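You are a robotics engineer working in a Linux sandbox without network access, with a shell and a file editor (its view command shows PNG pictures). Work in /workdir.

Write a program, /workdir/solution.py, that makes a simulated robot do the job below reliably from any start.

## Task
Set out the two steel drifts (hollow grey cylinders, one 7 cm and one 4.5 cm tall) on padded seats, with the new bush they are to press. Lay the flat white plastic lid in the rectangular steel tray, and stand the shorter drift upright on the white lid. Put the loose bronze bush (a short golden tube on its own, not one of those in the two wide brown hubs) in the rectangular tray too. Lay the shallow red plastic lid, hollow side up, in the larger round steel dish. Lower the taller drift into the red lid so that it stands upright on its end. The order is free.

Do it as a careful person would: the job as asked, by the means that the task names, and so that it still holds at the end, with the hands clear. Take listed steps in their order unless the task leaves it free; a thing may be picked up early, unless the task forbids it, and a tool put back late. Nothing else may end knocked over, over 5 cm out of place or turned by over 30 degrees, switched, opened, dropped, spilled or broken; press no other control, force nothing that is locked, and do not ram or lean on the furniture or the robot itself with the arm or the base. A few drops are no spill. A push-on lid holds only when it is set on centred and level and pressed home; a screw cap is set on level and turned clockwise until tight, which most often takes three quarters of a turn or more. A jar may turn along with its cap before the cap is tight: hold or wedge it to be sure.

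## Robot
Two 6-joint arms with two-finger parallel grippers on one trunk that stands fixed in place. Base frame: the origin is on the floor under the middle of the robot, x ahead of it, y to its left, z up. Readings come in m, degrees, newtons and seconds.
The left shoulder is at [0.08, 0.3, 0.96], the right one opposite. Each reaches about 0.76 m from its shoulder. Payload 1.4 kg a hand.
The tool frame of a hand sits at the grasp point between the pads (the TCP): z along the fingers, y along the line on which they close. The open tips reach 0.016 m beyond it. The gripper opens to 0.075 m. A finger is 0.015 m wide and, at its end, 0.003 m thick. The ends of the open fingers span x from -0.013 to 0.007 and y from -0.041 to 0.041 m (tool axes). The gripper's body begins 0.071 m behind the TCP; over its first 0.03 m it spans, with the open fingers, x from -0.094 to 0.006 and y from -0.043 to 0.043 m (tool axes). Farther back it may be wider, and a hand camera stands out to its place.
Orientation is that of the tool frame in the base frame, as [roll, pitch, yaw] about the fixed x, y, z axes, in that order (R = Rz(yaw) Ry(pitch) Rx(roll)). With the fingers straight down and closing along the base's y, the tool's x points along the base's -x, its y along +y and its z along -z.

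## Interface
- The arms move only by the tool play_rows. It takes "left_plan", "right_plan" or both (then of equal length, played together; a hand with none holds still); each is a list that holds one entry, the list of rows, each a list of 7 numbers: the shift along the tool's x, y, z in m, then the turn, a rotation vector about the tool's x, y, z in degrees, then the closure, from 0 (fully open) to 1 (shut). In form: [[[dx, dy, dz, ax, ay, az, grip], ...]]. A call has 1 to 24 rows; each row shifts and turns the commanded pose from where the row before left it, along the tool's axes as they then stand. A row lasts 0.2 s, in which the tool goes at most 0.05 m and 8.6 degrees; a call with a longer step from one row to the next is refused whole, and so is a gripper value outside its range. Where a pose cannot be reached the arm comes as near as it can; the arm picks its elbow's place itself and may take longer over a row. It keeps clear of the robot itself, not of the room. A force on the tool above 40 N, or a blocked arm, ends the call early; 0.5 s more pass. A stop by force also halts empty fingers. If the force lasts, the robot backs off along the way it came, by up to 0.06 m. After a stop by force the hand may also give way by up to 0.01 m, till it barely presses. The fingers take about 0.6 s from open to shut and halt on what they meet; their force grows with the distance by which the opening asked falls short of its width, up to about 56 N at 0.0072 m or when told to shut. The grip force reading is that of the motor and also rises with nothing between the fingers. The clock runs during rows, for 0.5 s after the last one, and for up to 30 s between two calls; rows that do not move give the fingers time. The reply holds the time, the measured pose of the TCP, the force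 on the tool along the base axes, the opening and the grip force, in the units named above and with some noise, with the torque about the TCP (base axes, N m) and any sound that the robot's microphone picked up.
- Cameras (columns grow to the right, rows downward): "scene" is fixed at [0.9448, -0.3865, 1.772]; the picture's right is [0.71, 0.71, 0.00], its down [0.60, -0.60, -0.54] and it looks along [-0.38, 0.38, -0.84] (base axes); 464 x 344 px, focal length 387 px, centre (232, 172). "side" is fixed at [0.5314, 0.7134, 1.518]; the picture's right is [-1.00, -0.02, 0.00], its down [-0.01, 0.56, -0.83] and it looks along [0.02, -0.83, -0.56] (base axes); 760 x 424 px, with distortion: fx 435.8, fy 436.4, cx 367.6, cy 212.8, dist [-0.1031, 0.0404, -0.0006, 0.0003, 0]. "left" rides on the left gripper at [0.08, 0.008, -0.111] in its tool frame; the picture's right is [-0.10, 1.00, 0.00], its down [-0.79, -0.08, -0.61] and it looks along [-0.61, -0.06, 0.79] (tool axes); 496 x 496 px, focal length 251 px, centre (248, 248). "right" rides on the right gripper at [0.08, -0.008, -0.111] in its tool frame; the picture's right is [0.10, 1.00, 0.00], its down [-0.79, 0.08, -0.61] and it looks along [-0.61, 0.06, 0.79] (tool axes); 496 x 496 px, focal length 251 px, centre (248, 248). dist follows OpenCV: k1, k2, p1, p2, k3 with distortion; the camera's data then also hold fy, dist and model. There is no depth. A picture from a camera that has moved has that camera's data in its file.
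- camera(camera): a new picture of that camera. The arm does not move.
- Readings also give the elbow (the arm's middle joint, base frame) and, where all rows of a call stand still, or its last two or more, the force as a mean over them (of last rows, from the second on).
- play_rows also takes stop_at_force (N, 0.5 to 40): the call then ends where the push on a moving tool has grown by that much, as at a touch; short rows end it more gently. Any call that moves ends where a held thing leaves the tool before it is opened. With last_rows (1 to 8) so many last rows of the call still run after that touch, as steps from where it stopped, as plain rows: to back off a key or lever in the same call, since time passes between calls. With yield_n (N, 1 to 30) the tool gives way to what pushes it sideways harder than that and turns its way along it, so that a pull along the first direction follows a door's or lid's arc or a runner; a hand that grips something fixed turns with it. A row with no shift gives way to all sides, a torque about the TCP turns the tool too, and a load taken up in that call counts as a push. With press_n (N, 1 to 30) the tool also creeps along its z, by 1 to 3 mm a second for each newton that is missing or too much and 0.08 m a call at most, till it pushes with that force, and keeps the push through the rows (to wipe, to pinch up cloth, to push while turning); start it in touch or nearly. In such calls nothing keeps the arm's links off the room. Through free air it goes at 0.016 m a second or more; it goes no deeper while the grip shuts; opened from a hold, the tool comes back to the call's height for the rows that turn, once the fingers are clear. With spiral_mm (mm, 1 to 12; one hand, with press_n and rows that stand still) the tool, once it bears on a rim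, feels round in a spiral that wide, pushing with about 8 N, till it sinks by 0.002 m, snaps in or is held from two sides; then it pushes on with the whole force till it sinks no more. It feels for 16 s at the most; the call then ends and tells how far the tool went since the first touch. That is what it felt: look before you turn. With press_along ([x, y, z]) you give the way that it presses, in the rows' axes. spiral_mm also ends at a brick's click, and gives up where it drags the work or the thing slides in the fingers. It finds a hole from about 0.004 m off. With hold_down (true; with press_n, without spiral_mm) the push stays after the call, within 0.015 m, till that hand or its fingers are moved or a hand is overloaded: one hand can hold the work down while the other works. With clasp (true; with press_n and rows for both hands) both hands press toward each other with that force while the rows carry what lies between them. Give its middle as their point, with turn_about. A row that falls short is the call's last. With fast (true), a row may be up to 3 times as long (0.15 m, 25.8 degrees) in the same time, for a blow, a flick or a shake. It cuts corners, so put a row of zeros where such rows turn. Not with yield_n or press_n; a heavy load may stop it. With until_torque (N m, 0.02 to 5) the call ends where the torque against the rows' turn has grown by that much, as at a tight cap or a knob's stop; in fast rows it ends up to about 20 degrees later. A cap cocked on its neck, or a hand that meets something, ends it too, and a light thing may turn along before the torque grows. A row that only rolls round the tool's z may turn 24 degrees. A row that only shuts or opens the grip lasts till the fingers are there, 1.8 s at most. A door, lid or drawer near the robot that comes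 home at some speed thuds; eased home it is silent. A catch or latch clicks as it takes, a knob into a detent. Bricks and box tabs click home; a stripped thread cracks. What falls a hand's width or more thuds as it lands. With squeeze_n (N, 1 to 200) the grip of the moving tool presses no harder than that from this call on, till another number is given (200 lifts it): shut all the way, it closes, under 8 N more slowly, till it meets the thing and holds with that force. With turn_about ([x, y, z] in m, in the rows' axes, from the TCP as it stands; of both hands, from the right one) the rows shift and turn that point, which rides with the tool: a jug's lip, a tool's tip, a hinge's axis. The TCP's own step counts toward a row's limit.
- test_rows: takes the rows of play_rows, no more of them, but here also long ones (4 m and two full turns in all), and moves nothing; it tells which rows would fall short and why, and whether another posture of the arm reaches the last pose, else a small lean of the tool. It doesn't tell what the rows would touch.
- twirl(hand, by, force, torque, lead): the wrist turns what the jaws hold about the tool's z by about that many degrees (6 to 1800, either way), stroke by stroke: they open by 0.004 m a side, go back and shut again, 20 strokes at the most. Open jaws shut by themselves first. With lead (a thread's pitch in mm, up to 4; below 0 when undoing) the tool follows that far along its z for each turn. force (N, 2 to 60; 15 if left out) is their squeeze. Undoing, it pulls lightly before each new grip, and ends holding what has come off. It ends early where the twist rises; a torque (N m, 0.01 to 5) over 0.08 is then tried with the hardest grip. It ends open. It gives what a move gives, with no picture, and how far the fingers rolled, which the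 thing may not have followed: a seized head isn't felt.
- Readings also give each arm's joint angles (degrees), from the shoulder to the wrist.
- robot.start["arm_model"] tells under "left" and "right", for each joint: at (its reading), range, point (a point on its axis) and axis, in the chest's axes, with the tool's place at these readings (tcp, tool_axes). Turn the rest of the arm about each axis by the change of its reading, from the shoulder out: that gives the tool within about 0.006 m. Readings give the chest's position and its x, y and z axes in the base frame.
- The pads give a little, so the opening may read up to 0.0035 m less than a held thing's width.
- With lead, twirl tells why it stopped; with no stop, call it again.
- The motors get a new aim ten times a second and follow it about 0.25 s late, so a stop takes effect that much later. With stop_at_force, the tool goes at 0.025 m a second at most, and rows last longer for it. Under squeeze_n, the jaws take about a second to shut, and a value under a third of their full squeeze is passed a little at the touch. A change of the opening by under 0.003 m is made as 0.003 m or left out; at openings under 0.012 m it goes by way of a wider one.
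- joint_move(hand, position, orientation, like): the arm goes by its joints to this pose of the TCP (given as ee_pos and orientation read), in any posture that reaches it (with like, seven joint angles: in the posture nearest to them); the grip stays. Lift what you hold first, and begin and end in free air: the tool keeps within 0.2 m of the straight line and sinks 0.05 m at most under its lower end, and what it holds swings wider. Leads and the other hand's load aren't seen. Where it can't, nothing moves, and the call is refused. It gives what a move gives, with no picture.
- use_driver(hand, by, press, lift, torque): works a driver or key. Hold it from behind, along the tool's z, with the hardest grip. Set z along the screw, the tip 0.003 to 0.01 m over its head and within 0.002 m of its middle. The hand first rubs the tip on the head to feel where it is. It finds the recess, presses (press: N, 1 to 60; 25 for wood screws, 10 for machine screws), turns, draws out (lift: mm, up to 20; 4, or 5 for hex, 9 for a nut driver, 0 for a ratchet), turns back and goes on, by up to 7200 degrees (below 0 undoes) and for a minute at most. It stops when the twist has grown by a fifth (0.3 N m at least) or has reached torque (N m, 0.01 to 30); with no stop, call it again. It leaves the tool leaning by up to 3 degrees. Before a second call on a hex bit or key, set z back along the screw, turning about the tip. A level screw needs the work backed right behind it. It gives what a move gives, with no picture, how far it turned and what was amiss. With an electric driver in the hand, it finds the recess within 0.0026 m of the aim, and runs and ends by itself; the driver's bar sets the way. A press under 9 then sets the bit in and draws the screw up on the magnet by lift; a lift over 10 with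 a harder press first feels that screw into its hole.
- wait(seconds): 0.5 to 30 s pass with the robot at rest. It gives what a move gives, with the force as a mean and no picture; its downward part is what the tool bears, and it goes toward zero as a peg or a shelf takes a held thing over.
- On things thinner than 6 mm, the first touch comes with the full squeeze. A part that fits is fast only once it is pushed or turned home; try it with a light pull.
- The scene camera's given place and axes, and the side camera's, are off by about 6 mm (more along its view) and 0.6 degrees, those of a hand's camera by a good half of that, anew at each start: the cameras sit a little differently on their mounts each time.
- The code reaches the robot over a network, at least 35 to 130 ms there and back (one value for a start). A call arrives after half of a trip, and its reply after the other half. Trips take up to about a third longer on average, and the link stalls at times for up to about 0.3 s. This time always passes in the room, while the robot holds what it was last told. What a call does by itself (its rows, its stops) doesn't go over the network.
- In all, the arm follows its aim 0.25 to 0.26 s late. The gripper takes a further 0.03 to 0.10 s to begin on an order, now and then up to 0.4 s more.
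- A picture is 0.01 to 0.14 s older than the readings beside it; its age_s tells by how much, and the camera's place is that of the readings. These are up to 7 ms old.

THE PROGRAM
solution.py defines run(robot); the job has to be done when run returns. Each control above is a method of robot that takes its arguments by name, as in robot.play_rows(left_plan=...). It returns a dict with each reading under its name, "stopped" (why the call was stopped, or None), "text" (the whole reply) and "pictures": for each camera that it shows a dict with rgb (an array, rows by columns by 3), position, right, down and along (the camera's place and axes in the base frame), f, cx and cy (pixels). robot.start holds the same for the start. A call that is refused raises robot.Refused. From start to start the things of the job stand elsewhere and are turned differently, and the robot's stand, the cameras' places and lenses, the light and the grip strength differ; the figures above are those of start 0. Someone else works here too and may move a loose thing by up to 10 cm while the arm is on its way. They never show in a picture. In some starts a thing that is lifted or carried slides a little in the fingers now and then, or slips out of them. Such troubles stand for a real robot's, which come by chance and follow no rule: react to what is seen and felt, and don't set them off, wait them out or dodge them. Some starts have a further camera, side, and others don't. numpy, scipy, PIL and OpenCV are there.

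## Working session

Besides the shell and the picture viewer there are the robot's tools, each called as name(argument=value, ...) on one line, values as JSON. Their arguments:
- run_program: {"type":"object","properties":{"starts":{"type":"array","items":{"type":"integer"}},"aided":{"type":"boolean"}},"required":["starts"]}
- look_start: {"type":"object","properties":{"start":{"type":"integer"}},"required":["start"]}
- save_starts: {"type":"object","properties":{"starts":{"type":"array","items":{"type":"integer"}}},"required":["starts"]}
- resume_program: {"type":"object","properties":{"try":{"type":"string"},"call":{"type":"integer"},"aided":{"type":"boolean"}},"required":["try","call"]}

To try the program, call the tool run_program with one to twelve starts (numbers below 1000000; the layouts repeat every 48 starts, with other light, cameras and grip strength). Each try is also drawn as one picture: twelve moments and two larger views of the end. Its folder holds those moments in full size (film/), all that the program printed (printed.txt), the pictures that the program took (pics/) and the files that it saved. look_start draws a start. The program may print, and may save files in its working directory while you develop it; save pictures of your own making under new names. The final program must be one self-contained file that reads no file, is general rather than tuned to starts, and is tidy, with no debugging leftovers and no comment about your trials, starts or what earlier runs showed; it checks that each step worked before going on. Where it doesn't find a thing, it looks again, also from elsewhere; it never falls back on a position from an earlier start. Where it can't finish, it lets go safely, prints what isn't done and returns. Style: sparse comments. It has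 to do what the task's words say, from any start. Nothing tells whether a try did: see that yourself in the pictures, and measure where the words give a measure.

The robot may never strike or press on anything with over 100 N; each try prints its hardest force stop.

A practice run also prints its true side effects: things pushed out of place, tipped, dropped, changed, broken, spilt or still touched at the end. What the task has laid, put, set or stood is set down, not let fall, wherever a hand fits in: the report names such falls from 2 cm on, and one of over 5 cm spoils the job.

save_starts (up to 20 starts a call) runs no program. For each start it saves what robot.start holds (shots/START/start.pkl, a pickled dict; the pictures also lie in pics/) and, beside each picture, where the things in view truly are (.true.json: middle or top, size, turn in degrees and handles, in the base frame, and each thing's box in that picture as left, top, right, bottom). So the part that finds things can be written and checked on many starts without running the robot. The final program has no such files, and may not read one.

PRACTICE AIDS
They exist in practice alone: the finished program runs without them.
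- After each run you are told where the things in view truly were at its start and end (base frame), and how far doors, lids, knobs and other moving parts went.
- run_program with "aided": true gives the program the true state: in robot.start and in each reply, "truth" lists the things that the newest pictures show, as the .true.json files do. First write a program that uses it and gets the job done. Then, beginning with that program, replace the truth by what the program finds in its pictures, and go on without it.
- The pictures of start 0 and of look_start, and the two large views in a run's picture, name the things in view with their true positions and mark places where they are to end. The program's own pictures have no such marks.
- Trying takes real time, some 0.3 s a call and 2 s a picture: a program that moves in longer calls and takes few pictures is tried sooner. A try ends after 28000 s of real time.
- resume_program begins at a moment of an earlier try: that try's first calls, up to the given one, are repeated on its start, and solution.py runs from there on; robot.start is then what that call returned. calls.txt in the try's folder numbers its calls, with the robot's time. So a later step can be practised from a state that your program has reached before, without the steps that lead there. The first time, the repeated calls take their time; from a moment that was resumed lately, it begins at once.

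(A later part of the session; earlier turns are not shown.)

```bash
cd /workdir; cat dev/tidy.sh; wc -l src/*
```

```text
#!/bin/bash
cd /workdir
python3 - <<'PY'
import glob,re
s=''
for f in sorted(glob.glob('src/[a-k]_*.py')): s+=open(f).read().strip('\n')+'\n\n\n'
s=re.sub(r'    def note\(self, \*a\):\n        pass\n\n','',s)
s=''.join(l for l in s.splitlines(True) if 'self.note(' not in l and 'world.finds' not in l)
s='"""Sets out two drifts on their padded seats, with the bush that they are to press."""\n'+s.rstrip('\n')+'\n'
open('solution.py','w').write(s); compile(s,'s','exec'); print(len(s.splitlines()),'lines')
PY
   117 src/a_base.py
    82 src/b_view.py
   183 src/c_shapes.py
   310 src/d_world.py
    92 src/e_arm.py
   119 src/f_room.py
   427 src/g_plan.py
   199 src/h_find.py
   122 src/i_watch.py
   167 src/j_moves.py
   252 src/k_job.py
  2070 total
```

```bash
cd /workdir; cat src/j_moves.py
```

```text
class Handler(Watcher):
    """The single moves: taking, carrying and setting down."""

    def descend(self, arm, pose, heights):
        """Come down toward a pose in steps, each of which mends the error of the last."""
        for height in heights:
            if arm.pose()[0][2] - pose[0][2] > height:
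                self.go(arm, above(arm, pose, height), step=0.006)

    def bear_down(self, arm, pose, give):
        """Lower the hand from about this pose until something holds it up by `give`."""
        for depth in np.arange(give - 0.002, give + 0.016, 0.003):
            if not arm.push(shifted(pose, -depth * UP), step=0.004) or arm.read()[0][2] - arm.goal[0][2] > give:
                return

    def grasp(self, arm, name, width, squeeze, goals):
        arm.set_gap(0, squeeze_n=squeeze)
        arm.holds = Hold(name, width, squared(name, in_tool(arm.pose(), self.world.frame(name)), width), goals)
        del self.world.level[name]
        self.check_hold(arm)

    def release(self, arm, gap, spot, axes):
        name, arm.holds = arm.holds.name, None
        arm.set_gap(gap)
        self.dropped.discard(name)
        self.world.assume(name, resting(self.world, name, spot, axes), axes, 0.005)
        if self.world.seat(name):
            self.world.loosen(self.world.seat(name), 0.003)

    def take(self, arm, name, way, goals):
        held = in_tool(way.pose, self.world.frame(name))

        def look():
            self.confirm(arm, name)
            return tool_at(self.world.frame(name), held)

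        arm.set_gap(way.gap, squeeze_n=200)
        self.cross(arm, shifted(way.pose, way.entry + 0.04 * UP))
        pose = look()
        self.cross(arm, shifted(pose, way.entry))
        self.go(arm, shifted(pose, way.entry), step=0.015, tolerance=0.002)
        pose = look()
        if room(self.world, pose, way.gap, swept(way.gap), [name]) < -0.008:
            raise Setback(f"no room to take the {name}")
        self.go(arm, shifted(pose, 0.003 * UP), step=0.01, tolerance=0.0015)
        self.go(arm, pose, step=0.01)
        self.grasp(arm, name, way.width, GRIPS[name].squeeze, goals)
        self.go(arm, raised(arm, pose, pose[0][2] + 0.02), step=0.006, tolerance=0.004)
        self.watch(arm)

    def bring(self, arm):
        """Carry what the hand holds over the first of its goals that has room; return that goal and the final pose."""
        name, width, held, goals = arm.holds

        def plan():
            for make in (*goals, last_resort):
                goal = make(arm, name)
                score, pose = plan_lay(arm, held, goal) if name == "white lid" else plan_set(arm, name, held, width, goal)
                self.note("plan", name, make.__name__, score, pose)
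                if score > -0.006:
                    return goal, pose
            raise Setback(f"no room to put the {name} down")

        self.cross(arm, above(arm, plan()[1], 0.03))
        self.confirm(arm, *CONTAINERS)
        goal, pose = plan()
        self.cross(arm, above(arm, pose, 0.03))
        return goal, pose

    def set_down(self, arm):
        name, width, held, _ = arm.holds
        goal, pose = self.bring(arm)
        self.descend(arm, pose, (0.03, 0.022))
        self.watch(arm)
        self.descend(arm, pose, (0.014, 0.008, 0.003))
        points = placed(pose, self.load(arm))
        if points[:, 2].min() - self.world.surface(points.mean(0), name) < 0.003:
            self.bear_down(arm, pose, 0.012 if "drift" in name else 0.006)
        else:
            self.go(arm, pose, step=0.005)
        self.check_hold(arm)
        x, y, z = pose[1] @ held[1][:, 2]
        axes = LEVEL if abs(z) > 0.7 else tipped(np.degrees(np.arctan2(y, x)), 90)
        self.release(arm, leaving(name, width, goal), placed(arm.pose(), self.load(arm)).mean(0), axes)
        self.go(arm, pose, run_up(pose), overhead(arm, run_up(pose)), step=0.01)
        self.watch(arm)

    def slide(self, arm, name, shift):
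        """Pinch the wall of a hollow thing and slide it."""
        held = in_tool(plan_slide(arm, name, shift)[1], self.world.frame(name))
        arm.set_gap(WALL_GAP, squeeze_n=200)
        self.cross(arm, shifted(tool_at(self.world.frame(name), held), 0.05 * UP))
        for height in (0.026, 0.005):
            self.confirm(arm, name)
            pose = tool_at(self.world.frame(name), held)
            self.go(arm, shifted(pose, height * UP), step=0.008, tolerance=0.002)
        self.go(arm, pose, step=0.008)
        lift = 0 if name in CONTAINERS else 0.01 * UP
        try:
            arm.set_gap(0, squeeze_n=25)
            arm.move(shifted(pose, lift), shifted(pose, lift + shift), shifted(pose, shift), step=0.003)
        finally:
            arm.set_gap(WALL_GAP)
        self.world.slide(name, arm.pose()[0] - pose[0])
        self.go(arm, overhead(arm, arm.pose()), step=0.008)
        self.watch(arm)

    def draw_to_edge(self, arm):
        """Hook the white lid from behind and draw it until it overhangs the bench."""
        arm.set_gap(HOOK_GAP, squeeze_n=200)
        self.cross(arm, shifted(plan_hook(arm)[1], 0.06 * UP))
        self.confirm(arm, "white lid")
        score, pose = plan_hook(arm)
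        if score < -0.002:
            raise Setback("no room to draw the white lid to the edge")
        lid = self.world.place("white lid")
        self.cross(arm, shifted(pose, 0.02 * UP))
        self.go(arm, shifted(pose, 0.02 * UP), step=0.015, tolerance=0.002)
        self.confirm(arm, "white lid")
        pose = shifted(pose, self.world.place("white lid") - lid)
        self.go(arm, shifted(pose, 0.008 * UP), step=0.005, tolerance=0.002)
        self.bear_down(arm, pose, 0.005)
        pressed, back, drawn = self.world.true_tool(arm.side, *arm.goal), -forward(pose), 0.0
        for _ in range(4):
            p, R = arm.pose()
            lid = p + R @ TIP + hook_lead(tilt_of(R)) * back
            left = (self.world.past_edge(lid) - LID_INSET - 0.002) / -back[0]
            if left < 0.002:
                break
            drawn += left
            arm.push(shifted(pressed, drawn * back))
        arm.push((p - 0.004 * back + 0.003 * UP, R))
        self.go(arm, (p - 0.008 * back + 0.03 * UP, R), step=0.01)
        self.world.assume("white lid", np.r_[lid[:2], BENCH], LEVEL, 0.005)
        self.cross(arm, (lid * [1, 1, 0] - 0.07 * heading(0) + (BENCH + 0.08) * UP, attitude(0, 50)))
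        self.confirm(arm, "white lid")

    def pinch(self, arm, goals):
        """Take the white lid by its overhang."""
        score, pose = plan_pinch(arm)
        self.note("pinch", score, pose)
        if score < 0:
            raise Setback("no room to pinch the white lid")
        arm.set_gap(PINCH_GAP, squeeze_n=200)
        self.cross(arm, shifted(backed(pose), 0.05 * UP))
        self.confirm(arm, "white lid")
        R = pose[1]
        pose = pinching(self.world, np.degrees(np.arctan2(R[1, 2], R[0, 2])), tilt_of(R), 90 * np.sign(R[2, 1]))
        self.go(arm, backed(pose), step=0.015, tolerance=0.003)
        self.go(arm, pose, step=0.008, tolerance=0.002)
        self.grasp(arm, "white lid", SHAPES["white lid"][1], 40, goals)
        arm.holds = arm.holds._replace(frame=pinched(np.sign(R[2, 1]), arm.holds.frame[0][2]))
        self.go(arm, shifted(pose, 0.035 * UP), step=0.008)

    def lay(self, arm):
        """Rest the white lid's far edge and let it slip off the lower finger."""
        _, pose = self.bring(arm)
        self.descend(arm, pose, (0.03, 0.018, 0.008))
        self.bear_down(arm, pose, 0.004)
        self.check_hold(arm)
        p, R = arm.pose()
        self.release(arm, SLIP_GAP, p + R @ arm.holds.frame[0] + LID_RADIUS * (R[:, 2] - forward((p, R))), LEVEL)
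        self.go(arm, slid_out((p, R)), step=0.003)
        self.go(arm, overhead(arm, slid_out((p, R))), step=0.015)
        self.watch(arm)
```

```bash
cd /workdir; dev/tidy.sh; diff solution.py dev/solution_v7_tidy.py && echo same; sed -n 1,400p solution.py
```

```text
2065 lines
same
"""Sets out two drifts on their padded seats, with the bush that they are to press."""
from collections import Counter, namedtuple
from contextlib import contextmanager
from copy import copy
from functools import lru_cache
from itertools import chain, product

import cv2
import numpy as np
from scipy.linalg import block_diag
from scipy.ndimage import maximum_filter
from scipy.spatial.transform import Rotation

BENCH = 0.9
UP = np.array([0.0, 0.0, 1.0])
LEVEL = np.eye(3)
SIGN = {"left": 1, "right": -1}
CONTAINERS = ("tray", "dish")
SEATS = {"white lid": "tray", "bush": "tray", "short drift": "white lid", "red lid": "dish", "tall drift": "red lid"}

# Arm: upper arm, forearm, wrist link, hand length, TCP offset from the roll axis.
L1, L2, L3, L4, OFFSET = 0.264, 0.2522, 0.0738, 0.1668, 0.0435
ELBOW_ZERO = 13.7
JOINT_RANGE = np.array([[-148, -88, 2, -88, -88, -118], [148, 118, 175, 88, 88, 118]])
MAX_GAP = 0.075


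def rot(vector):
    return Rotation.from_rotvec(vector).as_matrix()


def rotvec(matrix):
    return Rotation.from_matrix(matrix).as_rotvec()


def unit(v):
    return v / (np.linalg.norm(v, axis=-1, keepdims=True) + 1e-12)


def dot(a, b):
    return (a * b).sum(-1)


def first(items):
    return items[0]


def heading(azimuth):
    return np.stack([np.cos(np.radians(azimuth)), np.sin(np.radians(azimuth)), np.zeros(np.shape(azimuth))], -1)


def attitude(azimuth, tilt, roll=0.0):
    """Tool axes for fingers that lean `tilt` degrees from straight down toward `azimuth`."""
    azimuth, tilt, roll = (np.radians(angle)[..., None] for angle in (azimuth, tilt, roll))
    return rot(UP * azimuth) @ rot([0, -1, 0] * tilt) @ np.diag([-1.0, 1.0, -1.0]) @ rot(UP * roll)


def tipped(azimuth, tilt):
    """Axes of a thing whose own axis leans `tilt` degrees from upright toward `azimuth`."""
    return rot(UP * np.radians(azimuth)) @ rot([0, np.radians(tilt), 0])


def tilt_of(R):
    return np.degrees(np.arccos(np.clip(-R[..., 2, 2], -1, 1)))


def arm_base(side):
    return np.array([0.06, 0.3 * SIGN[side], 0.96])


def bearing(side, point):
    way = point - arm_base(side)
    return np.degrees(np.arctan2(way[..., 1], way[..., 0]))


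def posture(side, p, R):
    """Joint angles (degrees), stretch left in the arm (m), and the joints' points and axes."""
    x, y, z = np.moveaxis(R, -1, 0)
    wrist = p - L4 * z - OFFSET * x
    yaw = bearing(side, wrist)
    out, across = heading(yaw), heading(yaw + 90)

    def in_plane(angle):
        return np.sin(angle)[..., None] * out + np.cos(angle)[..., None] * UP

    pitch = np.arctan2(dot(z, out), -z[..., 2])
    swing = np.arcsin(np.clip(dot(z, across), -1, 1))
    shoulder, hinge = arm_base(side) + 0.02 * out, wrist - L3 * in_plane(np.pi - pitch)
    r, h = dot(hinge - shoulder, out), (hinge - shoulder)[..., 2]
    bend = np.arccos(np.clip((r * r + h * h - L1 * L1 - L2 * L2) / (2 * L1 * L2), -1, 1))
    lean = np.arctan2(r, h) - np.arctan2(L2 * np.sin(bend), L1 + L2 * np.cos(bend))
    normal = in_plane(np.pi / 2 - pitch)
    roll = np.arctan2(dot(y, normal), -dot(x, normal))
    angles = np.degrees(np.stack([np.radians(yaw), lean, bend, np.pi - pitch - lean - bend, swing, roll], -1))
    points = np.stack([arm_base(side) + 0 * out, shoulder, shoulder + L1 * in_plane(lean), hinge, wrist, wrist], -2)
    axes = np.stack([UP + 0 * out, across, across, across, normal, z], -2)
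    return angles + [0, 0, ELBOW_ZERO, -ELBOW_ZERO, 0, 0], L1 + L2 - np.hypot(r, h), points, axes


def eased(side, p, R):
    """The poses with the fingers turned up as far as it takes to keep the elbow bent and the wrist off its stop."""
    for _ in range(4):
        angles, slack, _, axes = posture(side, p, R)
        turn = np.maximum((0.005 - slack) / 0.17, np.radians(angles[..., 3] - 83) / 1.5)
        R = rot(-axes[..., 1, :] * np.clip(turn, 0, 0.08)[..., None]) @ R
    return p, R


def swung(side, a, b, step):
    """Poses from a to b, on a straight line for the tool's place and for the wrist's joints."""
    start, end = posture(side, *a)[0], posture(side, *b)[0]
    count = int(max(np.linalg.norm(b[0] - a[0]) / step, np.linalg.norm((end - start)[4:]) / 5, abs(end - start)[0] / 5))
    share = np.linspace(0, 1, count + 2)[:, None]
    angles = start + share * (end - start)
    R = attitude(angles[:, 0], 180 - angles[:, 1:4].sum(1)) @ rot(np.radians(angles[:, 4:5]) * [-1, 0, 0])
    return a[0] + share * (b[0] - a[0]), R @ rot(np.radians(angles[:, 5:]) * UP)


class View:
    """One picture, with its camera model and edge maps."""

    def __init__(self, name, picture):
        self.name, self.rgb = name, picture["rgb"]
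        self.size = np.array(self.rgb.shape[1::-1])
        self.focal = np.array([picture["f"], picture.get("fy", picture["f"])])
        self.centre = np.array([picture["cx"], picture["cy"]]) - 0.5
        self.dist = picture.get("dist")
        axes = np.column_stack([picture["right"], picture["down"], picture["along"]])
        self.told = np.array(picture["position"], float), rot(rotvec(axes))
        self.pose, self.aligned = self.told, False
        self.hidden = np.zeros(self.rgb.shape[:2], np.uint8)
        self.log = np.log(self.rgb.astype(np.float32) + 25)
        self.smooth = cv2.GaussianBlur(self.log, (0, 0), 1.0)
        self.tensors = {}

    def project(self, points):
        local = (points - self.pose[0]) @ self.pose[1]
        xy = local[..., :2] / np.maximum(local[..., 2:], 1e-3)
        if self.dist is not None:
            r2 = np.minimum((xy ** 2).sum(-1, keepdims=True), 2.0)
            xy = xy * (1 + r2 * (self.dist[0] + r2 * (self.dist[1] + r2 * self.dist[4])))
        return xy * self.focal + self.centre

    def outline(self, points, tangents):
        """Pixels and image normals of points on space curves."""
        pixels = self.project(points)
        along = unit(self.project(points + 1e-4 * tangents) - pixels)
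        return pixels, np.stack([along[..., 1], -along[..., 0]], -1)

    def motion(self, points):
        """Pixel shift per metre that each point moves (n x 2 x 3)."""
        pixels = self.project(points)
        return np.stack([self.project(points + 1e-4 * e) - pixels for e in np.eye(3)], -1) * 1e4

    def read(self, image, pixels):
        flat = np.clip(pixels, -9, 9999).astype(np.float32).reshape(-1, 2)
        grid = np.pad(flat, ((0, -len(flat) % 512 + 512), (0, 0))).reshape(-1, 512, 2)
        values = cv2.remap(image, grid, None, cv2.INTER_LINEAR).reshape(-1, *image.shape[2:])
        return values[:len(flat)].reshape(pixels.shape[:-1] + image.shape[2:])

    def shows(self, pixels):
        inside = ((pixels > 2) & (pixels < self.size - 3)).all(-1)
        return inside & (self.read(self.hidden, pixels) == 0)

    def tensor(self, blur):
        """Colour gradient as (strength squared, and its cos and sin parts at twice its angle)."""
        if blur not in self.tensors:
            smooth = cv2.GaussianBlur(self.log, (0, 0), blur)
            gx, gy = (cv2.Scharr(smooth, -1, *d) * (blur / 32) for d in ((1, 0), (0, 1)))
            xx, yy, xy = (gx * gx).mean(2), (gy * gy).mean(2), (gx * gy).mean(2)
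            self.tensors[blur] = np.dstack([xx + yy, xx - yy, 2 * xy])
        return self.tensors[blur]

    def gradient(self, pixels, normals, blur):
        """Squared gradient in all, and its surplus along the normals over that across them."""
        t = self.read(self.tensor(blur), pixels)
        nx, ny = normals[..., 0], normals[..., 1]
        return t[..., 0], t[..., 1] * (nx * nx - ny * ny) + t[..., 2] * 2 * nx * ny

    def agreement(self, pixels, normals, blur, faint=0.02):
        """Near 1 where an edge runs as foreseen, 0 on average elsewhere."""
        total, aligned = self.gradient(pixels, normals, blur)
        cosine = aligned / (total + 1e-9)
        return total / (total + faint ** 2) * (np.exp(3 * (cosine - 1)) - 0.243) / 0.757

    def snap(self, pixels, normals, blur, span):
        """Distance along each normal to the likeliest edge, and that edge's weight."""
        steps = np.linspace(-span, span, 21)
        line = pixels[:, None] + steps[:, None] * normals[:, None]
        total, aligned = self.gradient(line, normals[:, None], blur)
        strength = np.sqrt(np.maximum(aligned, 0)) * np.maximum(aligned, 0) / (total + 1e-9)
        mid = strength[:, 1:-1]
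        peaks = (mid >= strength[:, :-2]) & (mid > strength[:, 2:])
        merit = peaks * np.sqrt(mid) * np.exp(-(steps[1:-1] / span) ** 2)
        rows, best = np.arange(len(pixels)), merit.argmax(1) + 1
        a, b, c = (strength[rows, best + k] for k in (-1, 0, 1))
        fine = np.clip(0.5 * (a - c) / np.minimum(a - 2 * b + c, -1e-9), -0.5, 0.5)
        return steps[best] + fine * span / 10, (merit.max(1) > 0) * b * b / (b * b + 0.02 ** 2)


# Radius, height, and the rings (radius, height, part) that show as edges.
SHAPES = {
    "tray": (0.075, 0.056, [(0.075, 0.056, "back"), (0.075, 0.054, "near"), (0.070, 0.056, "mouth"),
                            (0.063, 0.0, "foot")]),
    "dish": (0.074, 0.042, [(0.074, 0.042, "back"), (0.074, 0.041, "near"), (0.063, 0.0125, "floor"),
                            (0.063, 0.0107, "foot")]),
    "red lid": (0.034, 0.012, [(0.034, 0.0118, "back"), (0.033, 0.0115, "near"), (0.0275, 0.002, "floor"),
                               (0.030, 0.0, "foot")]),
    "white lid": (0.0445, 0.005, [(0.0445, 0.005, "back"), (0.040, 0.005, "far"), (0.0445, 0.0045, "near"),
                                  (0.0445, 0.0, "foot")]),
    "bush": (0.014, 0.02, [(0.014, 0.02, "back"), (0.011, 0.0195, "mouth"), (0.014, 0.0, "foot"),
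                           (0.014, 0.02, "sides")]),
    "short drift": (0.018, 0.045, [(0.0178, 0.0443, "back"), (0.0175, 0.044, "near"), (0.0127, 0.0445, "mouth"),
                                   (0.018, 0.0126, "groove"), (0.0178, 0.0, "foot"), (0.018, 0.044, "sides")]),
    "tall drift": (0.016, 0.07, [(0.0155, 0.0697, "back"), (0.0155, 0.0693, "near"), (0.0113, 0.0697, "mouth"),
                                 (0.016, 0.0197, "groove"), (0.016, 0.0, "foot"), (0.016, 0.069, "sides")]),
}
UNDERSIDES = {name: [ring for ring in SHAPES[name][2] if ring[2] != "mouth"] for name in ("short drift", "tall drift")}
UNDERSIDES["red lid"] = [(0.030, 0.012, "back"), (0.030, 0.012, "near"), (0.034, 0.0, "foot")]
LENGTHWISE = {"sides": ((-1, 1), 0.004), "streaks": ((-0.5, -0.17, 0.17, 0.5), 0.009)}
TRAY_EXTRA, TRAY_CORE = 0.02, 0.055

# Straight edges of a finger in the tool frame, y counted from the pad.
FINGER_EDGES = np.array([[[0.0059, 0.0, 0.0093], [0.0087, 0.0, -0.0477]],
                         [[-0.0153, 0.0, 0.0033], [-0.0382, 0.0, -0.0307]],
                         [[0.0058, 0.0042, 0.0103], [0.0058, 0.0078, -0.0097]],
                         [[0.0058, 0.0096, -0.0147], [0.0058, 0.0213, -0.0427]]])


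def ring(name, radius, count):
    """Points and outward normals round a thing's footprint, in its own plane."""
    angles = (np.arange(count) + 0.5) * 2 * np.pi / count
    normals = np.column_stack([np.cos(angles), np.sin(angles), np.zeros(count)])
    if name != "tray":
        return radius * normals, normals
    core = np.array([TRAY_CORE, TRAY_CORE + TRAY_EXTRA, 0.0])
    nearest = np.clip(0.115 * normals / abs(normals).max(1, keepdims=True) * [0.7, 0.87, 0], -core, core)
    normals = unit(0.115 * normals / abs(normals).max(1, keepdims=True) * [0.7, 0.87, 0] - nearest)
    return nearest + (radius - TRAY_CORE) * normals, normals


def beyond_rim(name, local):
    """How far points, given in a thing's own frame, lie outside its rim."""
    if name != "tray":
        return np.hypot(local[..., 0], local[..., 1]) - SHAPES[name][0]
    d = abs(local[..., :2]) - [TRAY_CORE, TRAY_CORE + TRAY_EXTRA]
    return np.linalg.norm(np.maximum(d, 0), axis=-1) + np.minimum(d.max(-1), 0) + TRAY_CORE - SHAPES[name][0]


def screened(name, points, eye):
    """Which points a thing hides from the eye, all in the thing's own frame."""
    radius, top, _ = SHAPES[name]
    ways = unit(eye - points)
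    nearest, span = dot(-points, ways), 1.4 * radius + top
    faces = np.sort(([[0], [top]] - points[:, 2]) / (ways[:, 2] + 1e-9), 0)
    enter, leave = np.maximum(faces[0], np.maximum(nearest - span, 0)), np.minimum(faces[1], nearest + span)
    outside = beyond_rim(name, points + np.linspace(enter, leave, 24)[..., None] * ways)
    return (enter < leave) & (outside.min(0) < -0.001) & ((outside.max(0) > -0.001) | (faces[0] > 0.002))


def contour(name, eye, streaks=False):
    """Points and tangents of the edges seen from the eye, and which are on the outline, in the thing's own frame."""
    girth, top, rings = SHAPES[name]
    shift, mirror = np.zeros(3), np.ones(3)
    if eye[2] < top / 2:
        shift[2], mirror[2] = top, -1
        rings = [(r, top - h if part == "groove" else h, part) for r, h, part in UNDERSIDES.get(name, rings)]
    eye = shift + mirror * eye
    points, tangents, outer = [], [], []
    steep = unit(eye - top * UP)[2] > 0.1
    for radius, height, part in rings + [(girth, top, "streaks")] * streaks:
        if part in LENGTHWISE:
            shares, pitch = LENGTHWISE[part]
            angles = np.arctan2(eye[1], eye[0]) + np.array(shares) * np.arccos(min(1, radius / np.hypot(*eye[:2])))
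            p = np.array([[radius * np.cos(a), radius * np.sin(a), z] for a in angles for z in np.arange(0.003, height, pitch)])
            t, keep = np.tile(UP, (len(p), 1)), True
        else:
            p, normals = ring(name, radius, 8 * int(2 + radius * 100))
            p, t = p + height * UP, np.cross(UP, normals)
            near = dot(eye - p, normals) > 0
            keep = ~screened(name, p, eye) if part == "floor" else {
                "back": ~near & (eye[2] > height), "far": ~near & steep, "mouth": steep}.get(part, near)
        keep = keep & (abs(dot(unit(eye - p), t)) < 0.92)
        points.append(p[keep])
        tangents.append(t[keep])
        outer += [part in ("back", "foot", "sides")] * keep.sum()
    return shift + mirror * np.vstack(points), np.vstack(tangents), np.array(outer, bool)


def middle(name, frame):
    return frame[0] + frame[1][..., 2] * SHAPES[name][1] / 2


# Weights for: edges as foreseen; inside redder, yellower, brighter than outside; contrast; lightness; being in view.
LOOKS = {
    "tray": (20, 0, 0, 0, 6, 0, -14),
    "dish": (18, 0, 0, 0, 10, 0, -14),
    "red lid": (15, 12, 0, 0, 0, 0, -12),
    "white lid": (12, 0, 11, 0, 10, 15, -16),
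    "bush": (15, 0, 15, 0, 0, 0, -11),
    "short drift": (17, 0, 0, -4, 6, 0, -12),
    "tall drift": (22, 0, 0, 0, 0, 0, -5),
    "fallen drift": (22, 0, 0, 0, 0, 0, -4),
}


def streaked(name, axes):
    """A fallen drift mirrors what is round it, in streaks along its length."""
    return bool("drift" in name and abs(axes[2, 2]) < 0.9)


def looks(name, axes):
    return np.array(LOOKS["fallen drift" if streaked(name, axes) else name], float)


def traits(view, middles, points, tangents, outer, step):
    """What the picture shows along a thing's contour, summed for each place where it might be."""
    pixels, normals = view.outline(points, tangents)
    scale = view.focal[0] / np.linalg.norm(np.median(middles, 0) - view.pose[0])
    seen = view.shows(pixels) & ((points - view.pose[0]) @ view.pose[1][:, 2] > 0.03)
    edges = view.agreement(pixels, normals, np.clip(round(1.2 * scale * step) / 2, 1, 3))
    pixels, normals = pixels[:, outer], normals[:, outer]
    inward = view.project(middles)[:, None] - pixels
    normals = normals * np.sign(dot(normals, inward))[..., None] * max(1.8, 0.004 * scale)
    inside, outside = view.read(view.smooth, pixels + normals), view.read(view.smooth, pixels - normals)
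    red, green, blue = np.moveaxis(inside - outside, -1, 0)
    light = (red + green + blue) / 3
    colours = np.tanh([(red - green) / 0.25, (green - blue) / 0.2, light / 0.2, abs(light) / 0.15, inside.mean(-1) - 4.8])
    colours = (colours * seen[:, outer]).sum(-1) * len(outer) / max(1, outer.sum())
    return np.column_stack([(edges * seen).sum(1), *colours, seen.sum(1)])


def finger_contour(gap):
    share = np.linspace(0, 1, 14)[:, None, None]
    points = (FINGER_EDGES[:, 0] * (1 - share) + FINGER_EDGES[:, 1] * share).reshape(-1, 3) + [0, gap / 2, 0]
    tangents = np.tile(unit(FINGER_EDGES[:, 1] - FINGER_EDGES[:, 0]), (14, 1))
    return np.vstack([points, points * [1, -1, 1]]), np.vstack([tangents, tangents * [1, -1, 1]])


def gripper_parts(gap):
    """Corner points of the two fingers and of the body, in the tool frame."""
    finger = np.array([[0.007, 0, 0.016], [0.007, 0.004, 0.016], [-0.013, 0, 0.016], [-0.013, 0.004, 0.016],
                       [0.007, 0.028, -0.05], [0.008, 0.028, -0.07], [0.008, 0, -0.07], [-0.06, 0, -0.06]])
    finger = finger + [0, gap / 2, 0]
    body = np.array([[x, y, z] for x in (0.008, -0.094) for y in (-0.06, 0.06) for z in (-0.062, -0.12)])
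    return finger, finger * [1, -1, 1], body


def settle(measure, x, information, passes):
    """Fit parameters to edges. `measure(x, blur, span)` gives offsets, weights and their Jacobian."""
    mean = np.zeros_like(x)
    for blur, span in passes:
        offsets, weights, J = measure(x, blur, span)
        step = np.zeros_like(x)
        for _ in range(5):
            w = weights / (1 + ((offsets - J @ step) / (span / 3)) ** 2)
            total = J.T @ (J * w[:, None]) + information
            step = np.linalg.solve(total, J.T @ (w * offsets) - information @ (x - mean))
        x = x + step
    return x, total


def calibrate_mount(view, mount, gap):
    """The hand camera's true place and axes in the tool frame, from the fingers in its picture."""
    points, tangents = finger_contour(gap)
    view.pose = mount
    pixels, normals = view.outline(points, tangents)
    shifts = np.mgrid[-9:10, -8:9, -9:10].reshape(3, -1).T * 0.001
    trial = pixels - np.einsum("nij,kj->kni", view.motion(points), shifts)
    merit = view.agreement(trial, normals, 1.5).sum(1) - 0.5 * (shifts ** 2).sum(1) / 0.003 ** 2

    def measure(x, blur, span):
        view.pose = mount[0] + x[:3], rot(x[3:]) @ mount[1]
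        pixels, normals = view.outline(points, tangents)
        g = np.einsum("ni,nij->nj", normals, view.motion(points))
        offsets, weights = view.snap(pixels, normals, blur, span)
        return offsets, 2 * weights, -np.hstack([g, np.cross(points - view.pose[0], g)])

    prior = np.diag(np.repeat([0.003, 0.005], 3) ** -2.0)
    x, _ = settle(measure, np.r_[shifts[merit.argmax()], 0, 0, 0], prior, [(1.5, 4), (1, 3), (1, 2), (0.8, 1.5)])
    return mount[0] + x[:3], rot(x[3:]) @ mount[1]


CARRIERS = {name: ("tray", "dish", "white lid", "red lid") for name in SHAPES}
CARRIERS.update({"tray": (), "dish": (), "white lid": ("tray", "dish"), "red lid": ("tray", "dish")})
PASSES = [(1.5, 5), (1.0, 3), (1.0, 2)]
# Log odds below which a thing counts as gone: any thing, one that carries another, one that is free to roll.
DOUBT, DOUBT_BURDENED, DOUBT_ROLLING = -0.5, -4.0, 8.0


class World:
    """Gaussian estimate of where the things are and of how far each camera is off."""

    def __init__(self, start):
        self.slot, spread = {}, []
        fixed = [name for name in start["pictures"] if name not in SIGN]
        blocks = [(name, [0.1, 0.1, 0.1]) for name in SHAPES]
        blocks += [(name, [0.006] * 3 + [0.009] * 3) for name in fixed]
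        blocks += [(side, [0.008, 0.005, 0.006, *np.radians([0.7, 0.7, 1.5, 3.5, 2.5, 2.5])]) for side in SIGN]
        for name, sigma in blocks:
```

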